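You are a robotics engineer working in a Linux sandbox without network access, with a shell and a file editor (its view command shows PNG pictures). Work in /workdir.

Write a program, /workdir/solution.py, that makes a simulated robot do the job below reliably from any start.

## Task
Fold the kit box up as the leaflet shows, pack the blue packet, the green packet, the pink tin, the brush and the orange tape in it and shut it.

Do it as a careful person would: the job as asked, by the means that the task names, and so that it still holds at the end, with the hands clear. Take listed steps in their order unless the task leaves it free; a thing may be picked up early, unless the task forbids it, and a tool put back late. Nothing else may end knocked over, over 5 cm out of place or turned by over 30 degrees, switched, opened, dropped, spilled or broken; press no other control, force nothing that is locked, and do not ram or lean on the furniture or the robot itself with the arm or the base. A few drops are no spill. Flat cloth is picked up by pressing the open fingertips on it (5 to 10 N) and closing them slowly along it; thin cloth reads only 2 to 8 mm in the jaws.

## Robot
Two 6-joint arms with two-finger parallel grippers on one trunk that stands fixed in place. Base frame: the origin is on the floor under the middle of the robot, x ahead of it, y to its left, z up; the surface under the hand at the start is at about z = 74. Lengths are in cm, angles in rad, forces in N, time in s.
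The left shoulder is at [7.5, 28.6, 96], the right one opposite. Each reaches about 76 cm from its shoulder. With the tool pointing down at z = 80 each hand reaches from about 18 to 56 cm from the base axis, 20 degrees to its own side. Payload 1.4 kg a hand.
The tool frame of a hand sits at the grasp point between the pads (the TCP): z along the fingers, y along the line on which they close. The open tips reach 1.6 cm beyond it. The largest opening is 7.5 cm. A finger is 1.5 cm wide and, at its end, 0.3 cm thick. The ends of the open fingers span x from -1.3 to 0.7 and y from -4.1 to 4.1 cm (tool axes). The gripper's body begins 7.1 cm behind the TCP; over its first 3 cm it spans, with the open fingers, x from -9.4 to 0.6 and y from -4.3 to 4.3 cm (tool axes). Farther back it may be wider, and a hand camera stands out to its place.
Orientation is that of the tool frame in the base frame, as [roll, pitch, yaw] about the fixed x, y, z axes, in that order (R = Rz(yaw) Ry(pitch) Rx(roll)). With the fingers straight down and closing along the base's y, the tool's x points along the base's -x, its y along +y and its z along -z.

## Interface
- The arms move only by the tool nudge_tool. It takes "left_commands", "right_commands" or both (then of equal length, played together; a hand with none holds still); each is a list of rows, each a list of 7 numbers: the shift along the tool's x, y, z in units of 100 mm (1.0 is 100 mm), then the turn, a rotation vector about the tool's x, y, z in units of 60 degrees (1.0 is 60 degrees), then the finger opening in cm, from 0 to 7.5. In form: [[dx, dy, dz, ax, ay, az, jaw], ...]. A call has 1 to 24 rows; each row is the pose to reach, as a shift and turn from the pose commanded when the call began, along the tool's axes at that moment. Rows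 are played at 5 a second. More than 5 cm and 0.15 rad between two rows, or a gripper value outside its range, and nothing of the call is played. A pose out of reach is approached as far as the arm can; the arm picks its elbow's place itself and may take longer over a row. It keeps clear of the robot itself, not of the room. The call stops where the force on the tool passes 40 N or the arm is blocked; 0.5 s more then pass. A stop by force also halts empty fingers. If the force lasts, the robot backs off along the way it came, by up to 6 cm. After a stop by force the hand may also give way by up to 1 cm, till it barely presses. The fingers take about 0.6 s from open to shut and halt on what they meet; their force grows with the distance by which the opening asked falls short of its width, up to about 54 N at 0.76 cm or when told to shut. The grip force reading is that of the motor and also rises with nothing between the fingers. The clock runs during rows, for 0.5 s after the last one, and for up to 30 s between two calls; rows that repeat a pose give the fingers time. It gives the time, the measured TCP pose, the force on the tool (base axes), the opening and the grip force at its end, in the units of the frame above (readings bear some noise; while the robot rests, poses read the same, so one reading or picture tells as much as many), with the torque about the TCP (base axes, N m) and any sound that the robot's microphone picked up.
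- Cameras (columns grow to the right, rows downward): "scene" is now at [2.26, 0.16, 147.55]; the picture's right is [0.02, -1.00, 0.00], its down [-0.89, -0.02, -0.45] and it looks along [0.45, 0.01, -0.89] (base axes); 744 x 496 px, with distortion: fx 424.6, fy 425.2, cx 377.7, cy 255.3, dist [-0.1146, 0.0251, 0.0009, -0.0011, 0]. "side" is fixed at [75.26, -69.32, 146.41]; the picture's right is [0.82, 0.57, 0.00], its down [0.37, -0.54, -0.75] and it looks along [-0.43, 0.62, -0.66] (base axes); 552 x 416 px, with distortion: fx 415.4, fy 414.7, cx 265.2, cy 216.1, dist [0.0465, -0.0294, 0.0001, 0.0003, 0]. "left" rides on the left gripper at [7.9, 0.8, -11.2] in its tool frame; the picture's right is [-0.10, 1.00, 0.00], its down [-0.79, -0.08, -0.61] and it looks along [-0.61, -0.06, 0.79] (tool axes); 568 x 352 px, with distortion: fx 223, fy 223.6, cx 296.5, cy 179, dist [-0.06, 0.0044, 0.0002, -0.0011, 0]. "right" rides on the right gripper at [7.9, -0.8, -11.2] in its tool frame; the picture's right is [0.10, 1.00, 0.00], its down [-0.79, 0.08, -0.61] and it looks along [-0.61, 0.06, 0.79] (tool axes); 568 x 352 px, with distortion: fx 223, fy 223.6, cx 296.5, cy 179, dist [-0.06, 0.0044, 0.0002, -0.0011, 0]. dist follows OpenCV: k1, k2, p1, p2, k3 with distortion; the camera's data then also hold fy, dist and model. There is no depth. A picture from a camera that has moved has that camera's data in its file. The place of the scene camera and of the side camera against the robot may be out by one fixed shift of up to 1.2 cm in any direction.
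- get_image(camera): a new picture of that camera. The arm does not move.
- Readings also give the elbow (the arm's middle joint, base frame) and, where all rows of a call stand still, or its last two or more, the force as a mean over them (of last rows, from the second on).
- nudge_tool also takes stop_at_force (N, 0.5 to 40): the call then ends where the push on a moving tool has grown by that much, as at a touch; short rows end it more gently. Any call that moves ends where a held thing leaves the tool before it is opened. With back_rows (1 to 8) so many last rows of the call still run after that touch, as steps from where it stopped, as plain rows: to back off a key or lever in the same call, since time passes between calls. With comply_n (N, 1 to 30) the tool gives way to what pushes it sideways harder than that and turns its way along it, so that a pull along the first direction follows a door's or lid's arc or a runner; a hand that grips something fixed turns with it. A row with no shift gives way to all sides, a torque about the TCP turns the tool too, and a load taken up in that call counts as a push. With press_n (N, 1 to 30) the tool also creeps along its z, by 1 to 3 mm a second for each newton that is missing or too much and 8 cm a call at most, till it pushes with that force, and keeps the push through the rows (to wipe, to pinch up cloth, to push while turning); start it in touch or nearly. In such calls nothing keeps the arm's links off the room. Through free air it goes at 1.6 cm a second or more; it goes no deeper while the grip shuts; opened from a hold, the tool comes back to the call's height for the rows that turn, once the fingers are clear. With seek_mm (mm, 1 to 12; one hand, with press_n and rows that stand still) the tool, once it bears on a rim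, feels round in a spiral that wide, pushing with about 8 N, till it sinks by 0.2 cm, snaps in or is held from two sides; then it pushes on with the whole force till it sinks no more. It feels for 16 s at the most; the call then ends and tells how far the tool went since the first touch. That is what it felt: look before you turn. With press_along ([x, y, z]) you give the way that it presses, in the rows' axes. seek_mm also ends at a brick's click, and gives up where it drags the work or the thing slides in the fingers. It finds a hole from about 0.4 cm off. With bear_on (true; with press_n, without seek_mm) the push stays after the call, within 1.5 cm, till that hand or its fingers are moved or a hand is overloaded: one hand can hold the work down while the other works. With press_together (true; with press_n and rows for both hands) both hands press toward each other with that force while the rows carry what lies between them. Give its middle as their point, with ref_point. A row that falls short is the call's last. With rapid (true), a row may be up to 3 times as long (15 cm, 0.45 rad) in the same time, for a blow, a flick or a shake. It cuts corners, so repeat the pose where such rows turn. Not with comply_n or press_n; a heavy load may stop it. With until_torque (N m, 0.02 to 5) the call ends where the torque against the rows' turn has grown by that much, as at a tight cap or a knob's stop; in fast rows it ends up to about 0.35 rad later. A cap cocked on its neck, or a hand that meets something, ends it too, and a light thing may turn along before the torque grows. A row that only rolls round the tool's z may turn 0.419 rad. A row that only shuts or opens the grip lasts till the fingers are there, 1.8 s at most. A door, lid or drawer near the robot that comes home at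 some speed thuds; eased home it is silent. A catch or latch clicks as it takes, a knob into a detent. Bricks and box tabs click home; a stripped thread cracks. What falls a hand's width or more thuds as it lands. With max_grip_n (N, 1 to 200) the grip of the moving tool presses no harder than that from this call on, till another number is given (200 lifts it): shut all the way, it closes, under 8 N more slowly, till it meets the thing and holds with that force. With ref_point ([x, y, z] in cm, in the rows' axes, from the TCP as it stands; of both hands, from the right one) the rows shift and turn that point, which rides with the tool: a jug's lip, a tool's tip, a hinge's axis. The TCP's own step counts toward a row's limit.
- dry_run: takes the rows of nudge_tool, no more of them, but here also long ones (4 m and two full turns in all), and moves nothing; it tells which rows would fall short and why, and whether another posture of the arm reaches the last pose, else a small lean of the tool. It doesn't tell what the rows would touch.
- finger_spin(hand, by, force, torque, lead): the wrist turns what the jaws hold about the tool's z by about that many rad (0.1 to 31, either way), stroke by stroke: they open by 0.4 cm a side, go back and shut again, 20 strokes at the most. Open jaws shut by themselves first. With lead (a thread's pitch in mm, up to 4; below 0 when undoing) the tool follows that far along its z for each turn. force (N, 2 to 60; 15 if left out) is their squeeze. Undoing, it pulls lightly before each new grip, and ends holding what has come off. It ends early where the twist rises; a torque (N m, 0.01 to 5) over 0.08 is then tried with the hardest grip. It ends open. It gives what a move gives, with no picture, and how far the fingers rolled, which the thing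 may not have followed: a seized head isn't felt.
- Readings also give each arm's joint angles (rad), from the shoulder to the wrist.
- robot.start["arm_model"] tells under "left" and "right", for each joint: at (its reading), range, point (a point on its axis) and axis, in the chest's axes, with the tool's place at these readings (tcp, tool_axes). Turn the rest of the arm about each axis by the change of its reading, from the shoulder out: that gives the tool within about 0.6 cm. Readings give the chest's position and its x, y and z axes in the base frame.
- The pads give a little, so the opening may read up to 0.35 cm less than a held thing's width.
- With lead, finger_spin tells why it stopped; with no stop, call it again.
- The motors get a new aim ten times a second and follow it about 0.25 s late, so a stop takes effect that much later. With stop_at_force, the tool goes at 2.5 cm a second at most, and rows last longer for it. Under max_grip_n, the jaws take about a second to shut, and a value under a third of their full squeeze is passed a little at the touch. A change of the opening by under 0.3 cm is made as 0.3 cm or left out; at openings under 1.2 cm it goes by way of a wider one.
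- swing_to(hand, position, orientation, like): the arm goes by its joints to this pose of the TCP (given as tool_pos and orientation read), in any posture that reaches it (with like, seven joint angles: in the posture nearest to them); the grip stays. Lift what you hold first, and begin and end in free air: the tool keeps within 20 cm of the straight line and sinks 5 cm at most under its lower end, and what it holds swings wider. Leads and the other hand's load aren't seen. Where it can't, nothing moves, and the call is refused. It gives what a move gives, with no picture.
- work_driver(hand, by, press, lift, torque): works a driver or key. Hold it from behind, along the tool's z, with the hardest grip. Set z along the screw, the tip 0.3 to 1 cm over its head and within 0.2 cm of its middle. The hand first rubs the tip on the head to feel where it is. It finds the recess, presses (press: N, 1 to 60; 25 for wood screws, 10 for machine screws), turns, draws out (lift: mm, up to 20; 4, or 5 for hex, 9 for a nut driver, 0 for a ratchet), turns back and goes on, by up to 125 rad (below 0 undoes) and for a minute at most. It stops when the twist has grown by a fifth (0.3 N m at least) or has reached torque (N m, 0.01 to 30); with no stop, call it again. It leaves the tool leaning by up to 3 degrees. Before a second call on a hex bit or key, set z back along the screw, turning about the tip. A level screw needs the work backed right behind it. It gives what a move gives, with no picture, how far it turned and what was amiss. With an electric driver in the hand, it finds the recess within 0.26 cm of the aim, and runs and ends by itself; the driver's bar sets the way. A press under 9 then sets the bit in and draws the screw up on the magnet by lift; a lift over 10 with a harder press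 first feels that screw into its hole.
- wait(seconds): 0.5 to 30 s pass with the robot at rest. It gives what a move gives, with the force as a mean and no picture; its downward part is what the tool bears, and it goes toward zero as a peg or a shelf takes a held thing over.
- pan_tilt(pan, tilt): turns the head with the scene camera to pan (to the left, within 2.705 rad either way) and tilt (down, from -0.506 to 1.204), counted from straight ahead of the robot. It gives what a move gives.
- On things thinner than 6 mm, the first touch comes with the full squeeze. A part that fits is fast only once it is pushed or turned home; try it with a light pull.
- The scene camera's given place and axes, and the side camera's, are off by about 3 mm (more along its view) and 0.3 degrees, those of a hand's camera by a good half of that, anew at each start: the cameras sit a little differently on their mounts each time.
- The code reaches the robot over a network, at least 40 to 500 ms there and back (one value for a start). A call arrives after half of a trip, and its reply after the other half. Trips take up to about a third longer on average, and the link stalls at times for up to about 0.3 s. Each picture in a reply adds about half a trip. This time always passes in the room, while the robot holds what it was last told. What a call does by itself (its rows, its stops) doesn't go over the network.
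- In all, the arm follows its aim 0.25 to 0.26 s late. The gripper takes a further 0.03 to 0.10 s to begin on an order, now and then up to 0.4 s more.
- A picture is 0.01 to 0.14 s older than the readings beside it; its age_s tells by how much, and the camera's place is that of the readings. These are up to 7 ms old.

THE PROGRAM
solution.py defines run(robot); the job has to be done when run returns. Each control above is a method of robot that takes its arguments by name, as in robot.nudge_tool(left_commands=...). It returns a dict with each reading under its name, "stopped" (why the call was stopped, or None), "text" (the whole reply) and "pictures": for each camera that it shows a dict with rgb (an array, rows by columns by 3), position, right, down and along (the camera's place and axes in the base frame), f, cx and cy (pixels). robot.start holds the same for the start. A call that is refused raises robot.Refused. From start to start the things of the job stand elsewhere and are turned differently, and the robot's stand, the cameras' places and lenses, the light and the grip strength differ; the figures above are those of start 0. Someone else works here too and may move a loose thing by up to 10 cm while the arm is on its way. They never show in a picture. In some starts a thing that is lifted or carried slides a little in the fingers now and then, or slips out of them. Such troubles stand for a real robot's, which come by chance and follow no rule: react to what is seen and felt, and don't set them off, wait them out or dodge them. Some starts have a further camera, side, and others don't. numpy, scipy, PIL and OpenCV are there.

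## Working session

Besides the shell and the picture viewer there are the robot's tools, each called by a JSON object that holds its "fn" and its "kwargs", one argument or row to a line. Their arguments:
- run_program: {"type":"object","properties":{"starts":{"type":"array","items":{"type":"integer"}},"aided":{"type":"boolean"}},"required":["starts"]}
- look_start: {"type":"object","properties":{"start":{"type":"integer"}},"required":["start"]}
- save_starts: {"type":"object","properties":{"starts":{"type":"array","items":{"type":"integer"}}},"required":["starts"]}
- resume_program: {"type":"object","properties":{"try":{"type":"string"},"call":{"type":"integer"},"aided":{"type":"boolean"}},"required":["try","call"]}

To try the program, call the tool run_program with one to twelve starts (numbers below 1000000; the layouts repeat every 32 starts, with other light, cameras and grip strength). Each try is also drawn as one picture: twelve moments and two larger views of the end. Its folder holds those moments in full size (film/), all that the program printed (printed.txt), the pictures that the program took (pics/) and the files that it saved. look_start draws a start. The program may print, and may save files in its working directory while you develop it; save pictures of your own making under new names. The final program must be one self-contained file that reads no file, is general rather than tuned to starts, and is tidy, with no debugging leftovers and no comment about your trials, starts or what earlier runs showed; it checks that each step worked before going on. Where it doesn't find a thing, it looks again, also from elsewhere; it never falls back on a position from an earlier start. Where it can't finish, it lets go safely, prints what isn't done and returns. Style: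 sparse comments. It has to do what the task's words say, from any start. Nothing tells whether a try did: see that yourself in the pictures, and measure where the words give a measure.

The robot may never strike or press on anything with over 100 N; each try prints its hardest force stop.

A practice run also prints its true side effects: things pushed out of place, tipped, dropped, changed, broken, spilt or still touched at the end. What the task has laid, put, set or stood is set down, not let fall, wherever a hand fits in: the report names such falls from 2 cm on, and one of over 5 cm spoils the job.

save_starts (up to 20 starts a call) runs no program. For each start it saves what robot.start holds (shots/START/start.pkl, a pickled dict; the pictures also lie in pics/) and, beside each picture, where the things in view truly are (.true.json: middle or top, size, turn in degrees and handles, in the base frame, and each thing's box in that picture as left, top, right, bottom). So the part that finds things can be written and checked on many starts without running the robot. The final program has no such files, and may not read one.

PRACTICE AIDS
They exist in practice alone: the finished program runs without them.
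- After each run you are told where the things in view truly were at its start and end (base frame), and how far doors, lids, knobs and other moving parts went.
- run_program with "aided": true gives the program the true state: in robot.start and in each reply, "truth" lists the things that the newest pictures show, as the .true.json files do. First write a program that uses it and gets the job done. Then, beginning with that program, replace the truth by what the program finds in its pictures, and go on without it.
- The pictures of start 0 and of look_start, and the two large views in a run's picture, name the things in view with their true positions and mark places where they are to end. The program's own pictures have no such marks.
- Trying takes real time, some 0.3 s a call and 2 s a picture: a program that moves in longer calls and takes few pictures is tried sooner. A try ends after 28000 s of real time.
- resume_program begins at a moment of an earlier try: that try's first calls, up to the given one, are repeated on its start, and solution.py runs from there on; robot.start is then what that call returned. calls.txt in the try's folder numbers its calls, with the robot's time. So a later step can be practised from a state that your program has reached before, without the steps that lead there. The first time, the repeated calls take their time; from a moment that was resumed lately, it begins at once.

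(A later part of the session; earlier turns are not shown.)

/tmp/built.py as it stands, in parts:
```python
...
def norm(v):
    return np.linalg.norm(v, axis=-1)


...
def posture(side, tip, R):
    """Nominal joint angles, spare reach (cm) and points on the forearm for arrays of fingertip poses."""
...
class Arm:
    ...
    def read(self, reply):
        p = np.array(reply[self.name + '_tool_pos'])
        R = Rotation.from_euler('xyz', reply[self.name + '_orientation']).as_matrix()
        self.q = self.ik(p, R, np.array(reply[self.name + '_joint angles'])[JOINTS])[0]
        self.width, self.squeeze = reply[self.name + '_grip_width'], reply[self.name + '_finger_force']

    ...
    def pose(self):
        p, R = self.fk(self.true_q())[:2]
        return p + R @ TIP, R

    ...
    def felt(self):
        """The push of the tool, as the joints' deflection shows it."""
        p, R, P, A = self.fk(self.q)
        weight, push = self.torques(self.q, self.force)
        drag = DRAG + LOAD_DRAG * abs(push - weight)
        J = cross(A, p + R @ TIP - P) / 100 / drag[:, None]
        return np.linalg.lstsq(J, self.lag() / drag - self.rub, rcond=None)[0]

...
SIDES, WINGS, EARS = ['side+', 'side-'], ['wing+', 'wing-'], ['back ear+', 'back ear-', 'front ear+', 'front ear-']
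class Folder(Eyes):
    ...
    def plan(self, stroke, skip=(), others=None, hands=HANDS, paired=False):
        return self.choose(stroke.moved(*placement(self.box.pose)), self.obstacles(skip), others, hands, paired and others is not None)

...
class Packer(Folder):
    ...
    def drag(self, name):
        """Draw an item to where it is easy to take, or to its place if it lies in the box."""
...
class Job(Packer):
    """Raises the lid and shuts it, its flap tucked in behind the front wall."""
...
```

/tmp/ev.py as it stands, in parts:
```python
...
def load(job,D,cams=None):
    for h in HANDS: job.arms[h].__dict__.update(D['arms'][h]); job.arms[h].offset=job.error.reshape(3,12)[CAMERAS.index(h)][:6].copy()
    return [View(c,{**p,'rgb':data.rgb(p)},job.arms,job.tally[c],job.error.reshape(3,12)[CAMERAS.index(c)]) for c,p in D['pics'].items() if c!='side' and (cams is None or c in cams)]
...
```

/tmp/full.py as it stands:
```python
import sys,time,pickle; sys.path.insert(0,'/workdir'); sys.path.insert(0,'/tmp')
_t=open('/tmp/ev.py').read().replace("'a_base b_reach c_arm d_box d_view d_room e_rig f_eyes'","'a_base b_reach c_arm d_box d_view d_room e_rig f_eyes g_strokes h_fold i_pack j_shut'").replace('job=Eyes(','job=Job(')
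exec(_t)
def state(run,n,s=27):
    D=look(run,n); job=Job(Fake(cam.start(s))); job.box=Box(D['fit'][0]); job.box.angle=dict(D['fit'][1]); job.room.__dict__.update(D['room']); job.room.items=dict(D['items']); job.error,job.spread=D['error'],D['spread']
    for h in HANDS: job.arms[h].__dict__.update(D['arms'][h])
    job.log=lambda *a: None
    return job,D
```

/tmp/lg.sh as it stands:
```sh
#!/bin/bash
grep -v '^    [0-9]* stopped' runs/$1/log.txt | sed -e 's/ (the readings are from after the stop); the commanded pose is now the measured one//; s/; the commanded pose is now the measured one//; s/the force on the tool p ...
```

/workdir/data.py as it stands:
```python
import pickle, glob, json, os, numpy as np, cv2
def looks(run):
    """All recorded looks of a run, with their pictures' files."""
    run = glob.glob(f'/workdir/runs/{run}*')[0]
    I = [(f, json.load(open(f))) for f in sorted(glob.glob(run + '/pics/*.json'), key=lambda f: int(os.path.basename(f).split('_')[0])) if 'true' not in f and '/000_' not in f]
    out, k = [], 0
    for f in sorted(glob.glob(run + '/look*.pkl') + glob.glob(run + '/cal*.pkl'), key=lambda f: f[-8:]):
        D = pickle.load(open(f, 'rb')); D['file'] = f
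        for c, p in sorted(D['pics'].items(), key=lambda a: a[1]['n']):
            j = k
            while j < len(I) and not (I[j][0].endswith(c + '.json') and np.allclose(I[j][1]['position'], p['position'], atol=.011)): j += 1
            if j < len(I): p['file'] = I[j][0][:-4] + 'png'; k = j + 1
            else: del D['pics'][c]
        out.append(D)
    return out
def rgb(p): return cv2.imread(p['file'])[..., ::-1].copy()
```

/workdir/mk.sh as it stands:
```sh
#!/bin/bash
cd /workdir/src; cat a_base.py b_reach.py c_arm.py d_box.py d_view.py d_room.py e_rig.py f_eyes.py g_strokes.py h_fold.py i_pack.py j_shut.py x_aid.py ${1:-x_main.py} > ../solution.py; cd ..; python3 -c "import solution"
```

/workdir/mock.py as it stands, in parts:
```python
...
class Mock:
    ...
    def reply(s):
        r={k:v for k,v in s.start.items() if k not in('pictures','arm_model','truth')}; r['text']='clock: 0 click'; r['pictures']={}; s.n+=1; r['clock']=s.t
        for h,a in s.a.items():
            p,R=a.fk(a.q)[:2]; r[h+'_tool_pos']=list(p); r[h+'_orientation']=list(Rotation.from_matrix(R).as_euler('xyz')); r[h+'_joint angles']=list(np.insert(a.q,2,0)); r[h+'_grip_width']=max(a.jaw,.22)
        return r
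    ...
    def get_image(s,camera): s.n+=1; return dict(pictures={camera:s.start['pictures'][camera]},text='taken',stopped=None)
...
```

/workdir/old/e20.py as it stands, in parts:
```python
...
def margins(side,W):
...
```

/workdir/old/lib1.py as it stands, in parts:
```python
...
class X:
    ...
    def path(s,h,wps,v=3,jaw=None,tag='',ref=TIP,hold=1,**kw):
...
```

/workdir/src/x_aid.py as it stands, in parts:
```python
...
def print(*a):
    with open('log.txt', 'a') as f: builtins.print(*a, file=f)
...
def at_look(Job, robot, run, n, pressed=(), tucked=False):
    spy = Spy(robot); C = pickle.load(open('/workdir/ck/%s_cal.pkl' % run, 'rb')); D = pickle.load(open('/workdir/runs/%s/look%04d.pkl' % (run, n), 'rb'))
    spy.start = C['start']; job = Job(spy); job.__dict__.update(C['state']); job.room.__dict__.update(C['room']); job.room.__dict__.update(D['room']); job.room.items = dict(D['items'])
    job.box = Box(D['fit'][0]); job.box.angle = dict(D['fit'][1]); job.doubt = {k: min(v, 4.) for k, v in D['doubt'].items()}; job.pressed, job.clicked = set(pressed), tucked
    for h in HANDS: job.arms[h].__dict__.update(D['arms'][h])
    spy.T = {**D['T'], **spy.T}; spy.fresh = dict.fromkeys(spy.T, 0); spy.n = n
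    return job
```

```bash
cd /workdir; /tmp/lg.sh 109_start48 170 | sed -n '/checkpoint wings/,$p' | head -50; echo; /tmp/lg.sh 109_start53 170 | sed -n '/checkpoint wings/,$p' | head -40
```

```text
checkpoint wings call 628
640 1464s carry r m3.2 blue packet 0 0.98 4.47 4.46 [-5.5 3.7 0.3] | [54 -3 19.] [1 -0.5 -0.5] 
644 1470s packed None blue packet [-5.5 3 ] | [54 -3 20.] [1 -0.5 -0.4] 
651 1491s drag r m0.5 green packet [59.8 -32 4.5] | [54 -3 20.] [1 -0.6 -0.4] 
662 1512s slide r m5.2 [53.9 -3.2 0.3] [45.9 -6.2 0.1] | [46 -7 3.] [0.8 -0.4 -0.8] 
672 1536s carry r m3.0 green packet 24 0.9 4.12 4.11 [4.6 4.2 1.1] | [46 -7 3.] [0.9 -0.6 -0.6] fla 56~61
676 1541s packed None green packet [4.3 4.3] | [46 -7 3.] [0.9 -0.6 -0.6] 
687 1572s carry r m4.7 pink tin 12 2.93 4.5 4.5 [3.1 -3 0.4] | [46 -7 3.] [0.9 -0.5 -0.7] 
691 1577s packed None pink tin [2.9 -3 ] | [46 -7 3.] [0.9 -0.6 -0.6] 
699 1599s drag l m4.9 brush [63.9 29.4 -1.5] | [46 -7 4.] [0.9 -0.6 -0.4] 
706 1616s drag l m4.9 brush [64.1 29.4 -1.5] | [46 -7 3.] [0.9 -0.6 -0.5] 
713 1633s drag l m4.8 brush [64.1 29.4 1.7] | [46 -7 3.] [0.9 -0.6 -0.5] 
720 1649s drag l m4.9 brush [64.3 29.5 4.8] | [46 -7 4.] [0.9 -0.6 -0.5] 
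727 1666s drag l m4.9 brush [64.4 29.5 -1.4] | [46 -7 4.] [0.9 -0.6 -0.5] 
734 1682s drag l m4.9 brush [64.4 29.5 1.7] | [46 -7 3.] [0.9 -0.6 -0.5] 
741 1699s drag l m4.9 brush [64.5 29.4 4.8] | [46 -7 4.] [0.9 -0.6 -0.5] 
748 1716s drag l m4.9 brush [64.4 29.4 -4.6] | [46 -7 4.] [0.9 -0.6 -0.5] 
755 1732s drag l m4.9 brush [64.4 29.4 4.8] | [46 -7 4.] [0.9 -0.6 -0.5] 
Traceback (most recent call last):
 File "solution.py", line 2291, in run
 try: f()
 ~^^
 File "solution.py", line 2062, in pack_all
 self.pack(name)
 ~~~~~~~~~^^^^^^
 File "solution.py", line 2058, in pack
 self.persist('packing the ' + name, lambda: self.packed(name), step, 9)
 ~~~~~~~~~~~~^^^^^^^^^^^^^^^^^^^^^^^^^^^^^^^^^^^^^^^^^^^^^^^^^^^^^^^^^^^
 File "solution.py", line 1721, in persist
 raise Trouble(what + ' is not done')
<run_path>.Trouble: packing the brush is not done


checkpoint wings call 651
662 1379s carry r m3.1 blue packet 12 1.12 4.45 4.45 [-5.5 3.8 0.6] | [42 -2 0.] [-0.3 0 0.4] 
666 1383s packed None blue packet [-5.6 3.8] | [42 -2 0.] [-0.3 -0 0.4] fla 53~60 w- 94~92
676 1404s carry r m1.9 green packet 24 0.9 3.93 3.93 [4.4 4.1 0.4] | [42 -2 0.] [-0.3 0 0.4] 
680 1408s packed None green packet [4.4 4.5] | [42 -2 0.] [-0.3 0 0.4] be+ 81/85
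packing the pink tin: the right arm stopped in row 11 (right hand): 40 N
691 1428s review None | [42 -2 0.] [-0.4 0 0.4] 
718 1469s packed None pink tin [23.1 -0.3] | [42 -2 0.] [-0.4 0 0.4] 
746 1515s packed None pink tin [22.4 -0.3] | [42 -2 0.] [-0.3 0 0.4] 
774 1561s packed None pink tin [23.2 -0.4] | [42 -2 0.] [-0.4 0 0.4] 
802 1606s packed None pink tin [22.6 -0.3] | [42 -2 0.] [-0.3 0 0.4] 
packing the pink tin: the pink tin is not under the hand
835 1663s review None | [42 -2 0.] [-0.4 0 0.4] 
862 1704s packed None pink tin [22.5 -0.3] | [42 -2 0.] [-0.3 0 0.4] 
897 1768s carry r m0.2 pink tin 34 2.59 4.58 4.58 [3.2 -2.7 0.8] | [42 -2 0.] [-0.3 0.1 0.4] 
901 1772s packed None pink tin [2.7 -1.6] | [42 -2 0.] [-0.3 0.1 0.5] 
packing the brush: missed the brush
912 1797s review None | [42 -2 0.] [-0.4 0 0.4] 
924 1823s carry l m1.1 brush 12 -0.53 2.98 2.94 [-0.4 3.9 0.9] | [41 -2 0.] [-0.5 0.1 0.3] 
928 1827s packed None brush [0.2 4.3] | [41 -2 0.] [-0.5 0.1 0.3] 
939 1854s carry l m3.9 orange tape 12 1.23 4.87 4.6 [-4.2 -3.4 0.4] | [41 -2 0.] [-0.5 0 0.4] 
943 1859s packed None orange tape [-3.7 -2.9] | [42 -2 1.] [-0.5 -0.1 0.6] 
checkpoint pack call 944
961 1896s lifted l m3.1 | [42 -2 1.] [-0.5 0.1 0.7] bac 13~60 lid 11/4
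974 1925s over l m6.7 | [42 -2 0.] [-0.4 -0.1 0.5] sh0.66 top 90/82 bac 85/90 lid 65/59 be+ 80/90
980 1936s took r m2.4 | [42 -2 0.] [-0.5 0.1 0.1] lid 66/62 fla 57/60
983 1944s cap l m2.8 3 [0.1 -0.1 0.5] [-6.2 11.1] [-6.4 11.2] | [42 -1 0.] [-0.4 0.6 0.1] bac 86/86 lid 66/67 fla 57/74
986 1948s cap l m2.8 4 [0.3 -1.2 0 ] [-5.7 10.3] [-5.9 10.2] | [42 -1 0.] [-0.4 0.6 0.1] fla 57/94
988 1950s cap l m2.8 5 [0.3 -2 -0.5] [-4.9 9.3] [-5.1 9.3] | [42 -1 0.] [-0.4 0.6 0.1] lid 66/70 fla 57/109
989 1952s cap l m2.8 6 [0.3 -2 -0.5] [-5.5 7.9] [-5.5 7.8] | [42 -1 0.] [-0.4 0.6 0.1] lid 66/75 fla 57/105
990 1953s cap l m2.8 7 [0.3 -2 -0.5] [-6.1 6.6] [-6 6.6] | [42 -1 0.] [-0.4 0.6 0.1] lid 66/80 fla 57/101
995 1962s shut None | [42 -2 0.] [-0.3 0.1 0.4] sh0.79 lid 90/93 fla 71/86
checkpoint shut call 996
cpu 147
```

```bash
cd /workdir; cat > /tmp/mont.py <<'EOF'
import sys,glob,cv2,numpy as np,pickle
# usage: mont.py run out cam n1 n2 ...  (nearest picture at or before call n)
run,out=sys.argv[1:3]; ims=[]
fs=sorted(glob.glob(f'/workdir/runs/{run}/pics/*.png'))
for a in sys.argv[3:]:
    cam,n=a.split(':'); n=int(n)
    c=[f for f in fs if f.endswith('_'+cam+'.png')]
    f=min(c,key=lambda f:abs(int(f.split('/')[-1].split('_')[0])-n))
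    im=cv2.imread(f); im=cv2.resize(im,(620,413)); cv2.putText(im,f.split('/')[-1],(5,15),0,.5,(0,0,255),1); ims.append(im)
while len(ims)%2: ims.append(ims[0]*0)
cv2.imwrite(f'/workdir/v/{out}.png',np.vstack([np.hstack(ims[i:i+2]) for i in range(0,len(ims),2)]))
EOF
ls runs/109_start63/pics | head -8; ls runs/109_start63/pics | wc -l; ls runs/109_start63/look* | head -50 | xargs -n1 basename | tr '\n' ' '; grep -n "def look" -A14 /tmp/ev.py
```

```text
000_left.json
000_left.png
000_right.json
000_right.png
000_scene.json
000_scene.png
000_side.json
000_side.png
790
look0005.pkl look0008.pkl look0011.pkl look0014.pkl look0017.pkl look0020.pkl look0023.pkl look0027.pkl look0030.pkl look0033.pkl look0036.pkl look0039.pkl look0042.pkl look0047.pkl look0057.pkl look0060.pkl look0068.pkl look0071.pkl look0078.pkl look0082.pkl look0092.pkl look0095.pkl look0104.pkl look0107.pkl look0116.pkl look0119.pkl look0126.pkl look0131.pkl look0141.pkl look0144.pkl look0154.pkl look0157.pkl look0167.pkl look0170.pkl look0178.pkl look0183.pkl look0187.pkl look0192.pkl look0197.pkl look0201.pkl look0206.pkl look0212.pkl look0222.pkl look0225.pkl look0235.pkl look0238.pkl look0245.pkl look0250.pkl look0257.pkl look0262.pkl 25:def look(run,n):
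26-    if run not in _L: _L[run]={int(D['file'][-8:-4]):D for D in data.looks(run)}
27-    return _L[run][n] if n else _L[run]
28-def setup(D,s=27):
29-    job=Eyes(Fake(cam.start(s))); job.box=Box(D['prior'][0]); job.box.angle=dict(D['prior'][1]); job.doubt={n:np.hypot(d,1.5*(d>FIXED)) for n,d in D['doubt'].items()}
30-    job.error,job.spread=D['error'],D['spread']; job.room.__dict__.update(D['room'])
31-    for h in HANDS: job.arms[h].__dict__.update(D['arms'][h])
32-    views=[View(c,{**p,'rgb':data.rgb(p)},job.arms,job.tally[c],job.error.reshape(3,12)[CAMERAS.index(c)]) for c,p in D['pics'].items() if c!='side']
33-    return job,views
34-def true(D):
35-    T=D['T']; b=T['kit box']; return vec(*b['centre'][:2],b['yaw']*DEG),{n:T['kit box '+w]['now'] for n,w in TRUE.items() if 'kit box '+w in T}
36-def show(job,views,D,scale=1.5):
37-    ims=[]
38-    for v in views:
39-        im=draw(job,v,data.rgb(D['pics'][v.camera]),scale*(1.6 if v.camera=='scene' else 1))
```

```bash
cd /workdir; ls runs/109_start63/pics | grep png | sed -n '60,110p' | tr '\n' ' '; python3 - <<'EOF'
import pickle,glob
for f in sorted(glob.glob('/workdir/runs/109_start63/look*.pkl')):
    D=pickle.load(open(f,'rb')); n=int(f[-8:-4])
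    if n>300: break
    t=D['T'].get('orange tape'); print(n,t['centre'] if t else None, D['fresh'].get('orange tape'), D['items'].get('orange tape',[0]*3)[:2], end=' | ')
EOF
sed -n '225,275p' runs/109_start63/calls.txt | cut -c1-110
```

```text
1030_right.png 1032_scene.png 107_scene.png 108_right.png 110_scene.png 111_right.png 121_scene.png 123_scene.png 124_right.png 134_scene.png 136_scene.png 137_left.png 143_scene.png 144_left.png 149_scene.png 150_right.png 160_scene.png 161_right.png 163_scene.png 164_right.png 174_scene.png 175_right.png 177_scene.png 178_right.png 188_scene.png 189_right.png 191_scene.png 192_right.png 199_scene.png 200_right.png 204_scene.png 205_left.png 208_scene.png 209_right.png 213_scene.png 214_right.png 218_scene.png 219_right.png 222_scene.png 223_left.png 227_scene.png 228_left.png 233_scene.png 234_right.png 244_scene.png 245_right.png 247_scene.png 248_right.png 258_scene.png 259_right.png 261_scene.png 5 [29.5, 37.0, 74.9] 5 [29.35604062 36.73508745] | 8 [29.5, 37.0, 74.9] 8 [29.56825123 36.71801509] | 11 [29.5, 37.0, 74.9] 11 [29.57699838 36.725976  ] | 14 [29.5, 37.0, 74.9] 14 [29.60871605 36.84788144] | 17 [29.5, 37.0, 74.9] 17 [29.62946265 36.90558977] | 20 [29.5, 37.0, 74.9] 20 [29.70078209 37.04525318] | 23 [29.5, 37.0, 74.9] 23 [29.72096251 37.01230082] | 27 [29.5, 37.0, 74.9] 27 [29.81839998 37.02726651] | 30 [29.5, 37.0, 74.9] 30 [29.79479664 37.08322029] | 33 [29.5, 37.0, 74.9] 33 [29.80528402 37.04222127] | 36 [29.5, 37.0, 74.9] 36 [29.80544502 37.0286068 ] | 39 [29.5, 37.0, 74.9] 39 [29.85638632 37.09456054] | 42 [29.5, 37.0, 74.9] 42 [29.82867958 37.10345603] | 47 [29.5, 37.0, 74.9] 47 [29.82867958 37.10345603] | 57 [29.5, 37.0, 74.9] 57 [29.82867958 37.10345603] | 60 [29.5, 37.0, 74.9] 60 [29.82867958 37.10345603]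 | 68 [29.5, 37.0, 74.9] 68 [29.63288149 37.05187672] | 71 [29.5, 37.0, 74.9] 71 [29.63288149 37.05187672] | 78 [29.5, 37.0, 74.9] 78 [29.63288149 37.05187672] | 82 [29.5, 37.0, 74.9] 82 [29.863327   37.10753987] | 92 [29.5, 37.0, 74.9] 92 [29.86473937 37.12876075] | 95 [29.5, 37.0, 74.9] 95 [29.85952705 37.1123305 ] | 104 [29.5, 37.0, 74.9] 104 [29.82299264 37.0960831 ] | 107 [29.5, 37.0, 74.9] 107 [29.87195695 37.10854055] | 116 [29.5, 37.0, 74.9] 116 [29.83475235 37.08857386] | 119 [29.5, 37.0, 74.9] 119 [29.83475235 37.08857386] | 126 [29.5, 37.0, 74.9] 126 [29.83475235 37.08857386] | 131 [29.5, 37.0, 74.9] 131 [29.84998753 37.09419774] | 141 [29.5, 37.0, 74.9] 141 [29.84460507 37.11644889] | 144 [29.5, 37.0, 74.9] 144 [29.83826754 37.10774895] | 154 [29.5, 37.0, 74.9] 154 [29.8416442  37.10722747] | 157 [29.5, 37.0, 74.9] 157 [29.83616832 37.10672351] | 167 [29.5, 37.0, 74.9] 167 [29.84099121 37.1157994 ] | 170 [29.5, 37.0, 74.9] 170 [29.84382261 37.11420497] | 178 [29.5, 37.0, 74.9] 178 [29.84355215 37.12180561] | 183 [29.5, 37.0, 74.9] 183 [29.8314622  37.09517831] | 187 [29.5, 37.0, 74.9] 187 [29.86295312 37.15784963] | 192 [29.5, 37.0, 74.9] 192 [29.84551317 37.08600082] | 197 [29.5, 37.0, 74.9] 197 [29.83475243 37.10621642] | 201 [29.5, 37.0, 74.9] 201 [29.83313491 37.09339752] | 206 [29.5, 37.0, 74.9] 206 [29.81844702 37.09092627] | 212 [29.5, 37.0, 74.9] 212 [29.83961566 37.1267514 ] | 222 [29.5, 37.0, 74.9] 222 [29.8436086  37.12513597] | 225 [29.5, 37.0, 74.9] 225 [29.84841906 37.11124437] | 235 [29.5, 37.0, 74.9] 235 [29.8534388  37.12868967] | 238 [29.5, 37.0, 74.9] 238 [29.8607079  37.10705642] | 245 [29.5, 37.0, 74.9] 245 [29.85539499 37.10600801] | 250 [29.5, 37.0, 74.9] 250 [29.64585037 37.07525704] | 257 [29.5, 37.0, 74.9] 257 [29.64585037 37.07525704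] | 262 [29.5, 37.0, 74.9] 262 [29.84404189 37.08877303] | 267 [29.5, 37.0, 74.9] 267 [29.84404189 37.08877303] | 274 [-5.0, 26.7, 0.9] 274 [29.84404189 37.08877303] | 280 [-5.0, 26.7, 0.9] 280 [29.84404189 37.08877303] | 288 [-5.0, 26.7, 0.9] 288 [29.84404189 37.08877303] | 291 [-5.0, 26.7, 0.9] 291 [29.84404189 37.08877303] | 295 [-5.0, 26.7, 0.9] 295 [29.84404189 37.08877303] | 225 486.5 s get_image
226 489.1 s nudge_tool
227 492.5 s nudge_tool
228 498.9 s nudge_tool
229 504.6 s nudge_tool
230 506.4 s nudge_tool
231 508.1 s nudge_tool
232 510.6 s nudge_tool
233 513.3 s nudge_tool
234 513.6 s get_image
235 514.2 s get_image
236 520.1 s nudge_tool
237 520.5 s get_image
238 521.1 s get_image
239 523.8 s nudge_tool
240 525.7 s nudge_tool
241 527.0 s nudge_tool
242 528.6 s nudge_tool
243 531.3 s nudge_tool
244 531.6 s get_image
245 532.1 s get_image
246 540.1 s nudge_tool
247 541.6 s nudge_tool
248 547.0 s nudge_tool
249 547.3 s get_image
250 547.9 s get_image
251 550.6 s nudge_tool
252 552.5 s nudge_tool
253 553.9 s nudge_tool
254 556.1 s nudge_tool
255 558.8 s nudge_tool
256 559.2 s get_image
257 559.8 s get_image
258 566.9 s nudge_tool
259 568.0 s nudge_tool
260 572.0 s nudge_tool
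261 572.4 s get_image
262 572.9 s get_image
263 576.3 s nudge_tool
264 582.0 s nudge_tool
265 584.3 s nudge_tool
266 584.6 s get_image
267 585.1 s get_image
268 587.7 s nudge_tool
269 589.5 s nudge_tool
270 595.2 s nudge_tool
271 598.9 s nudge_tool
272 603.6 s nudge_tool
273 604.0 s get_image
274 604.5 s get_image
275 608.4 s nudge_tool
```

```bash
cd /workdir; cat > /tmp/mont.py <<'EOF'
import sys,glob,cv2,numpy as np,pickle
sys.path.insert(0,'/tmp'); sys.path.insert(0,'/workdir')
import data
run,out=sys.argv[1:3]; ims=[]
L={int(D['file'][-8:-4]):D for D in data.looks(run)}
for a in sys.argv[3:]:
    cam,n=a.split(':'); n=int(n); k=min(L,key=lambda k:abs(k-n)); P=L[k]['pics']
    c='scene' if cam=='s' else [c for c in P if c!='scene'][0]
    im=np.ascontiguousarray(data.rgb(P[c])[...,::-1]); im=cv2.resize(im,(744,496)); cv2.putText(im,f'{c} {k}',(5,15),0,.5,(0,0,255),1); ims.append(im)
while len(ims)%2: ims.append(ims[0]*0)
cv2.imwrite(f'/workdir/v/{out}.png',np.vstack([np.hstack(ims[i:i+2]) for i in range(0,len(ims),2)]))
EOF
python3 /tmp/mont.py 109_start63 a s:267 s:274; python3 /tmp/mont.py 109_start48 b s:695 h:695
```

```text
(no output)
```

View /workdir/v/a.png

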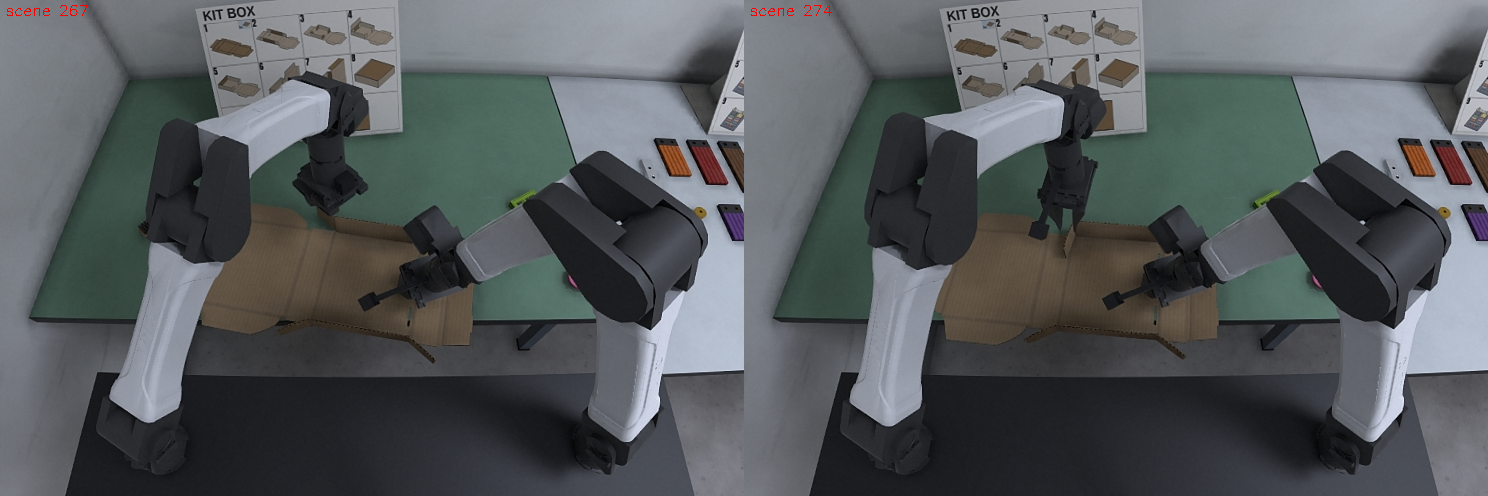

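View /workdir/v/b.png

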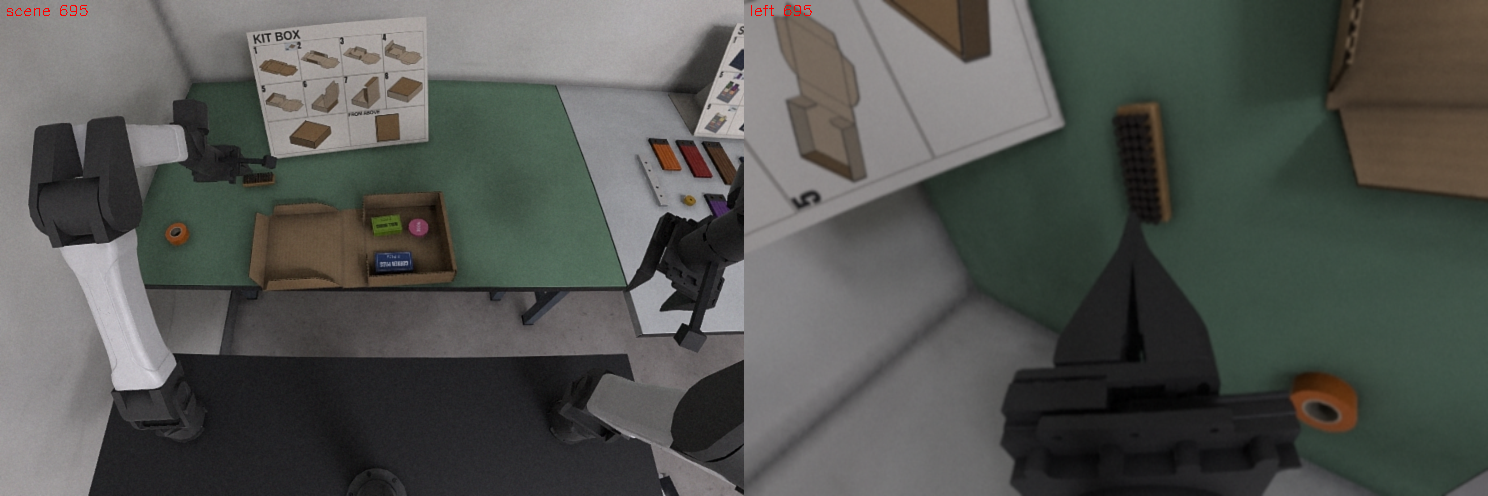

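```bash
cd /workdir; cat > /tmp/p11.py <<'EOF'
class Trial(Dev, Job):
    def move(self, arm, keys, step=2., **o):
        for k in keys:
            Job.move(self, arm, [k], step, **o)
            r = self.robot.get_image(camera='side') if 0 else None
            print(self.robot.n, 'plan', k[0], k[3], 'is', arm.pose()[0], 'z', k[1][:, 2], 'x', k[1][:, 0], 'felt', arm.felt(), 'read', self.robot.reply[arm.name + '_contact_force'])
            if norm(k[3]) > 1: self.robot.get_image(camera=arm.name); print(self.robot.T['brush'])

def run(robot):
    job = at_look(Trial, robot, '109_start48', 691, SIDES + WINGS, True)
    job.drag('brush')
EOF
./mk.sh /tmp/p11.py; sed -n '688,694p' runs/109_start48/calls.txt
```

```text
688 1574.3 s nudge_tool
689 1576.8 s nudge_tool
690 1577.2 s get_image
691 1577.9 s get_image
692 1583.7 s nudge_tool
693 1587.5 s nudge_tool
694 1587.9 s get_image
```

{"fn": "resume_program", "kwargs": {
  "try": "109_start48",
  "call": 691,
  "aided": true
}}

```text
start 48: the program ran to its end; ended at 1606 s after 14 calls; force stops 0; side effects: none; picture: runs/116_start48/film.png
truly, at the start (base frame, cm): kit box middle [50.7, -9.8, 74.1], turned 23.0 degrees; blue packet middle [42.8, -36.9, 74.9], turned -142.0 degrees; kit box inside top [50.6, -9.6, 74.3], turned 23.0 degrees; green packet middle [78.0, -31.6, 74.9], turned 78.0 degrees; pink tin middle [52.1, -37.9, 74.8], turned 66.0 degrees; brush middle [57.2, 32.4, 74.9], turned 28.0 degrees; orange tape middle [46.0, 47.1, 74.9], turned 151.0 degrees; kit box lid flap middle [37.5, 21.2, 74.1], turned to 0.0 degrees (shut 90.0, open 0.0); kit box left front ear middle [43.6, -25.6, 74.1], turned to -0.0 degrees (shut 90.0, open 0.0); kit box lid middle [41.7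, 11.3, 74.1], turned to -0.0 degrees (shut 90.0, open 0.0); kit box left side middle [39.0, -14.7, 74.1], turned to 0.0 degrees (shut 90.0, open 0.0); kit box right lid wing middle [52.3, 16.2, 74.1], turned to 0.0 degrees (shut 90.0, open 0.0); kit box left lid wing middle [30.8, 7.1, 74.1], turned to 0.0 degrees (shut 90.0, open 0.0)
truly, at the end (base frame, cm): kit box middle [44.8, -6.2, 74.1], turned 4.0 degrees; blue packet middle [39.1, -3.4, 75.2], turned 93.0 degrees; kit box inside top [44.8, -6.0, 74.3], turned 4.0 degrees; green packet middle [48.9, -1.9, 75.2], turned 99.0 degrees; pink tin middle [48.0, -9.2, 75.1], turned 175.0 degrees; brush middle [53.2, 40.7, 74.9], turned 96.0 degrees; orange tape middle [46.7, 47.2, 74.9], turned 158.0 degrees; kit box lid flap middle [42.6, 26.3, 76.0], turned to 61.0 degrees (shut 90.0, open 0.0); kit box left front ear middle [38.2, -15.5, 76.8], turned to 89.6 degrees (shut 90.0, open 0.0); kit box left lid wing middle [33.7, 16.4, 76.1], turned to 93.4 degrees (shut 90.0, open 0.0); kit box wall top middle [45.4, -15.0, 79.3], turned to 86.6 degrees (shut 90.0, open 0.0); kit box front wall middle [45.4, -15.4, 76.7], turned to 89.4 degrees (shut 90.0, open 0.0); kit box inner wall middle [45.4, -14.7, 76.8], turned to 92.6 degrees (shut 90.0, open 0.0); kit box left side middle [34.6, -6.9, 76.7], turned to 89.0 degrees (shut 90.0, open 0.0); kit box lid middle [43.2, 16.7, 74.2], turned to -0.0 degrees (shut 90.0, open 0.0)
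truly, parts that move: kit box lid flap turns from 90 (shut) to 0 (open) degrees: 0 at the start, 0 to 117.9 on the way, 61 at the end; kit box left front ear turns from 90 (shut) to 0 (open) degrees: -0 at the start, -14 to 168.3 on the way, 89.6 at the end; kit box lid turns from 90 (shut) to 0 (open) degrees: -0 at the start, -0.3 to 1.7 on the way, -0 at the end; kit box left side turns from 90 (shut) to 0 (open) degrees: 0 at the start, 0 to 144.3 on the way, 89 at the end; kit box right lid wing turns from 90 (shut) to 0 (open) degrees: 0 at the start, 0 to 172 on the way, 94.7 at the end; kit box left lid wing turns from 90 (shut) to 0 (open) degrees: 0 at the start, 0 to 172 on the way, 93.4 at the end; kit box back wall turns from 90 (shut) to 0 (open) degrees: -0 at the start, -2.2 to 2 on the way, 0 at the end; kit box right back ear turns from 90 (shut) to 0 (open) degrees: 0 at the start, -45 to 160.2 on the way, 85.2 at the end
```

```bash
cd /workdir; cut -c1-220 runs/116_start48/log.txt | head -30; python3 - <<'EOF'
import pickle,glob
last=None
for f in sorted(glob.glob('/workdir/runs/109_start48/look*.pkl')):
    D=pickle.load(open(f,'rb')); n=int(f[-8:-4])
    t=D['T'].get('brush')
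    if t and t['centre']!=last: print(n,t['centre'],t.get('yaw'), D['fit'][0].round(1)); last=t['centre']
EOF
```

```text
696 plan [62.  29.5 81.8] [0. 0. 0.] is [61.8 29.1 81.4] z [ 0.5  0.  -0.9] x [-0. -1. -0.] felt [-1.8  0.9  3.1] read [-2.2, -0.7, 0.1]
697 plan [64.  29.5 76.6] [0. 0. 0.] is [63.9 29.2 76.4] z [ 0.5  0.  -0.9] x [-0. -1. -0.] felt [-0.8  0.6  1.6] read [-3.1, 0.1, -0.2]
698 plan [64.  29.5 75.8] [-0.  -0.  -4.5] is [63.8 29.3 76. ] z [ 0.5  0.  -0.9] x [-0. -1. -0.] felt [-0.   0.3 -4.3] read [-1.8, 0.2, 7.1]
{'name': 'brush', 'centre': [62.9, 30.3, 74.9], 'size': [8.0, 3.0, 1.9], 'yaw': 96.0, 'tilt': 0, 'foot_top_z': [74.0, 75.9]}
700 plan [54.1 39.4 75.8] [-1.4  1.4 -4.5] is [54.1 39.7 75.8] z [ 0.5  0.  -0.9] x [-0. -1. -0.] felt [-1.5  0.9 -5. ] read [2.7, -0.2, 4.5]
{'name': 'brush', 'centre': [53.2, 40.7, 74.9], 'size': [8.0, 3.0, 1.9], 'yaw': 96.0, 'tilt': 0, 'foot_top_z': [74.0, 75.9]}
702 plan [54.1 39.4 75.8] [0. 0. 0.] is [54.1 39.6 75.8] z [ 0.5  0.  -0.9] x [-0. -1. -0.] felt [ 0.2 -0.3 -0.3] read [0.9, 0.9, -1.4]
703 plan [54.1 39.4 81.8] [0. 0. 0.] is [53.7 39.4 81.5] z [ 0.5  0.  -0.9] x [-0. -1. -0.] felt [ 0.2 -0.1  0.3] read [-0.3, -0.1, -1.2]
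705 1605s drag l m4.9 brush [54.4 40.  -1.5] | [46. -7.  4.] [ 0.9 -0.6 -0.5]  fro 90/89 top 90/87 inn 180/179 fla 56/61 s+ 90~89 fe+ 90~90 be+ 82/85 w+ 91/95 s- 90/89 fe- 90/90 be- 90~89 w- 94/93
5 [57.2, 32.4, 74.9] 28.0 [51.4 -9.7  0.4]
329 [62.5, 30.3, 74.9] 91.0 [42.   1.5 -0.2]
345 [62.7, 30.2, 74.9] 92.0 [41.9  1.4 -0.2]
358 [62.9, 30.3, 74.9] 96.0 [43.8 -1.6  0. ]
706 [63.1, 30.3, 74.9] 94.0 [45.7 -6.8  0.1]
720 [63.2, 30.3, 74.9] 94.0 [45.7 -6.8  0.1]
727 [63.4, 30.3, 74.9] 94.0 [45.7 -6.8  0.1]
```

```bash
cd /workdir; python3 - <<'EOF'
import pickle,glob,numpy as np
last=None
for f in sorted(glob.glob('/workdir/runs/109_start53/look*.pkl')):
    D=pickle.load(open(f,'rb')); n=int(f[-8:-4])
    t=D['T'].get('pink tin')
    if 675<n<930: print(n,[c for c in D['pics']][-1][0],t['centre'],t.get('tilt'),np.round(D['items'].get('pink tin',[0,0])[:2],1), end=' | ')
print(t)
EOF
grep -n "^68[0-9] \|^89[0-9] " runs/109_start53/forces.txt | cut -c1-250; python3 /tmp/mont.py 109_start53 a s:684 h:684 s:901 h:901
```

```text
680 r [64.9, -0.4, 74.8] 0 [64.3  0.2] | 683 r [64.9, -0.4, 74.8] 0 [0 0] | 691 s [63.2, -2.6, 76.3] 90 [63.9 -0.4] | 692 s [63.2, -2.6, 76.3] 90 [0 0] | 695 l [63.2, -2.6, 76.3] 90 [0 0] | 699 r [63.2, -2.6, 76.3] 90 [0 0] | 703 l [63.2, -2.6, 76.3] 90 [0 0] | 707 r [63.2, -2.6, 76.3] 90 [0 0] | 711 l [63.2, -2.6, 76.3] 90 [0 0] | 715 r [63.2, -2.6, 76.3] 90 [0 0] | 718 r [63.2, -2.6, 76.3] 90 [0 0] | 720 s [63.2, -2.6, 76.3] 90 [0 0] | 723 l [63.2, -2.6, 76.3] 90 [0 0] | 727 r [63.2, -2.6, 76.3] 90 [0 0] | 731 l [63.2, -2.6, 76.3] 90 [0 0] | 735 r [63.2, -2.6, 76.3] 90 [0 0] | 739 l [63.2, -2.6, 76.3] 90 [0 0] | 743 r [63.2, -2.6, 76.3] 90 [0 0] | 746 r [63.2, -2.6, 76.3] 90 [0 0] | 748 s [63.2, -2.6, 76.3] 90 [0 0] | 751 l [63.2, -2.6, 76.3] 90 [0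 0] | 755 r [63.2, -2.6, 76.3] 90 [0 0] | 759 l [63.2, -2.6, 76.3] 90 [0 0] | 763 r [63.2, -2.6, 76.3] 90 [0 0] | 767 l [63.2, -2.6, 76.3] 90 [0 0] | 771 r [63.2, -2.6, 76.3] 90 [0 0] | 774 r [63.2, -2.6, 76.3] 90 [0 0] | 776 s [63.2, -2.6, 76.3] 90 [0 0] | 779 l [63.2, -2.6, 76.3] 90 [0 0] | 783 r [63.2, -2.6, 76.3] 90 [0 0] | 787 l [63.2, -2.6, 76.3] 90 [0 0] | 791 r [63.2, -2.6, 76.3] 90 [0 0] | 795 l [63.2, -2.6, 76.3] 90 [0 0] | 799 r [63.2, -2.6, 76.3] 90 [0 0] | 802 r [63.2, -2.6, 76.3] 90 [0 0] | 804 s [63.2, -2.6, 76.3] 90 [0 0] | 807 l [63.2, -2.6, 76.3] 90 [0 0] | 811 r [63.2, -2.6, 76.3] 90 [0 0] | 815 l [63.2, -2.6, 76.3] 90 [0 0] | 819 r [63.2, -2.6, 76.3] 90 [0 0] | 823 l [63.2, -2.6, 76.3] 90 [0 0] | 827 r [63.2, -2.6, 76.3] 90 [0 0] | 830 r [63.2, -2.6, 76.3] 90 [0 0] | 835 s [63.2, -2.6, 76.3] 90 [62.2 -3.2] | 836 s [63.2, -2.6, 76.3] 90 [0 0] | 839 l [63.2, -2.6, 76.3] 90 [0 0] | 843 r [63.2, -2.6, 76.3] 90 [0 0] | 847 l [63.2, -2.6, 76.3] 90 [0 0] | 851 r [63.2, -2.6, 76.3] 90 [0 0] | 855 l [63.2, -2.6, 76.3] 90 [0 0] | 859 r [63.2, -2.6, 76.3] 90 [0 0] | 862 r [63.2, -2.6, 76.3] 90 [0 0] | 864 s [63.2, -2.6, 76.3] 90 [0 0] | 867 l [63.2, -2.6, 76.3] 90 [0 0] | 871 r [63.2, -2.6, 76.3] 90 [0 0] | 875 l [63.2, -2.6, 76.3] 90 [0 0] | 879 r [63.2, -2.6, 76.3] 90 [0 0] | 883 l [63.2, -2.6, 76.3] 90 [0 0] | 887 r [63.2, -2.6, 76.3] 90 [0 0] | 890 r [63.2, -2.6, 76.3] 90 [0 0] | 896 r [45.1, -5.0, 83.9] 90 [0 0] | 901 r [44.7, -4.9, 76.6] 90 [45.2 -4.9] | 905 l [44.7, -4.9, 76.6] 90 [44.3 -3.5] | 912 s [44.7, -4.9, 76.6] 90 [44.3 -3.5] | 913 s [44.7, -4.9, 76.6] 90 [44.3 -3.5] | 916 l [44.7, -4.9, 76.6] 90 [44.3 -3.5] | 923 l [44.7, -4.9, 76.6] 90 [44.3 -3.5] | 928 l [44.7, -4.9, 76.6] 90 [44.3 -3.5] | {'name': 'pink tin', 'centre': [44.7, -5.0, 76.6], 'size':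 [4.6, 4.6, 1.7], 'yaw': 3.0, 'tilt': 90, 'foot_top_z': [73.6, 79.6]}
```

View /workdir/v/a.png

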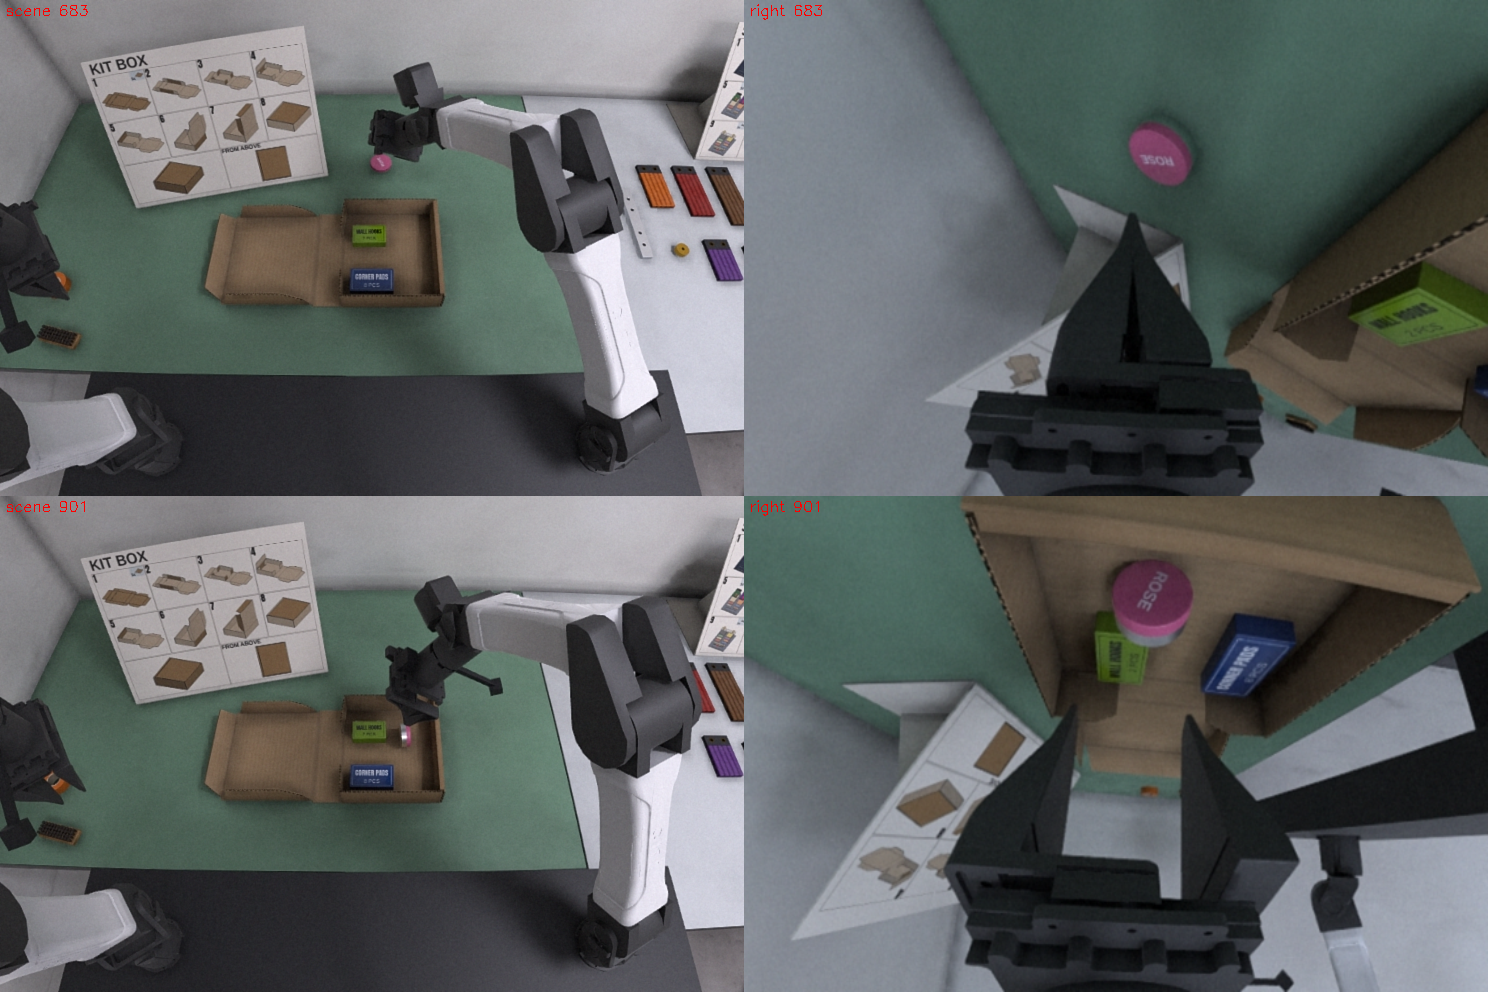

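```bash
cd /workdir; grep "^6[789][0-9] " runs/109_start53/forces.txt | cut -c1-300; sed -n '680,690p' runs/109_start53/calls.txt; python3 - <<'EOF'
exec(open('/tmp/full.py').read())
job,D=state('109_start53',680)
name='pink tin'
class Stop(Exception): pass
def sight(plan,name):
    print(plan.hand,plan.margin,plan.margins.round(1))
    for k in plan.keys: print(k[0].round(1),k[1][:,2].round(2),k[1][:,0].round(2),k[3].round(1),posture(plan.arm.side,k[0],k[1])[0].round(2),posture(plan.arm.side,k[0],k[1])[1].round(1))
    raise Stop
job.sight=sight
try: job.drag(name)
except Stop: pass
print(job.room.leaflet, job.room.items)
EOF
```

```text
680 1408.5 s get_image
681 1412.4 s nudge_tool
682 1412.6 s get_image
683 1412.9 s get_image
684 1416.5 s nudge_tool
685 1417.5 s swing_to
686 1418.6 s nudge_tool
687 1420.1 s nudge_tool
688 1422.4 s nudge_tool
689 1423.3 s swing_to
690 1427.9 s nudge_toolTraceback (most recent call last):
  File "<stdin>", line 1, in <module>
  File "<string>", line 3, in <module>
  File "<string>", line 6, in <module>
  File "/tmp/mont.py", line 4, in <module>
    run,out=sys.argv[1:3]; ims=[]
    ^^^^^^^
ValueError: not enough values to unpack (expected 2, got 0)
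```

```bash
cd /workdir; mv /tmp/mont.py /tmp/mt.py; sed -n 1,24p /tmp/ev.py | cut -c1-200; grep -n "mont" /tmp/*.py | grep -v "^/tmp/mt.py" | cut -c1-140 | head; ls /tmp/__pycache__
```

```text
import sys,time,pickle; sys.path.insert(0,'/workdir')
src=''.join(open('/workdir/src/'+f+'.py').read() for f in 'a_base b_reach c_arm d_box d_view d_room e_rig f_eyes'.split())
open('/tmp/built.py','w').write(src); sys.path.insert(0,'/tmp')
from built import *
import data, cam
from mont import mont
np.set_printoptions(precision=2,suppress=True,linewidth=220)
class Fake:
    def __init__(s,start): s.start=start
def load(job,D,cams=None):
    for h in HANDS: job.arms[h].__dict__.update(D['arms'][h]); job.arms[h].offset=job.error.reshape(3,12)[CAMERAS.index(h)][:6].copy()
    return [View(c,{**p,'rgb':data.rgb(p)},job.arms,job.tally[c],job.error.reshape(3,12)[CAMERAS.index(c)]) for c,p in D['pics'].items() if c!='side' and (cams is None or c in cams)]
def draw(job,view,rgb,scale=1.5,mask=True):
    im=rgb[...,::-1].copy()
    if mask: im[view.maps[...,3]<.5]=im[view.maps[...,3]<.5]*.6+np.array([60,0,0])
    im=cv2.resize(im,None,fx=scale,fy=scale,interpolation=cv2.INTER_CUBIC)
    o=Outline(view,job.box.pose,job.box.angles()); off,cl=o.offsets(2)
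    for p,w,c,f in zip(view.pixels(o.point[0]),o.weight[0],cl,o.free[0]):
        if w>0 and abs(p).max()<2000: cv2.circle(im,(int((p[0]+.5)*scale),int((p[1]+.5)*scale)),1,((0,255,0) if f else (255,255,0)) if c>.3 else (0,0,255) if c<-.3 else (160,160,160),-1)
    return im
TRUE = {'front': 'front wall', 'top': 'wall top', 'inner': 'inner wall', 'back': 'back wall', 'lid': 'lid', 'flap': 'lid flap'}
for _t, _w in (('+', 'right'), ('-', 'left')):
    TRUE.update({'side' + _t: _w + ' side', 'front ear' + _t: _w + ' front ear', 'back ear' + _t: _w + ' back ear', 'wing' + _t: _w + ' lid wing'})
_L={}
/tmp/ev.py:6:from mont import mont
/tmp/t1.py:15:mont(ims[:12],3,'/workdir/v/a.png',1)
/tmp/t2.py:40:if ims: mont(ims,2,'/workdir/v/a.png',1,lb)ls: cannot access '/tmp/__pycache__': No such file or directory
```

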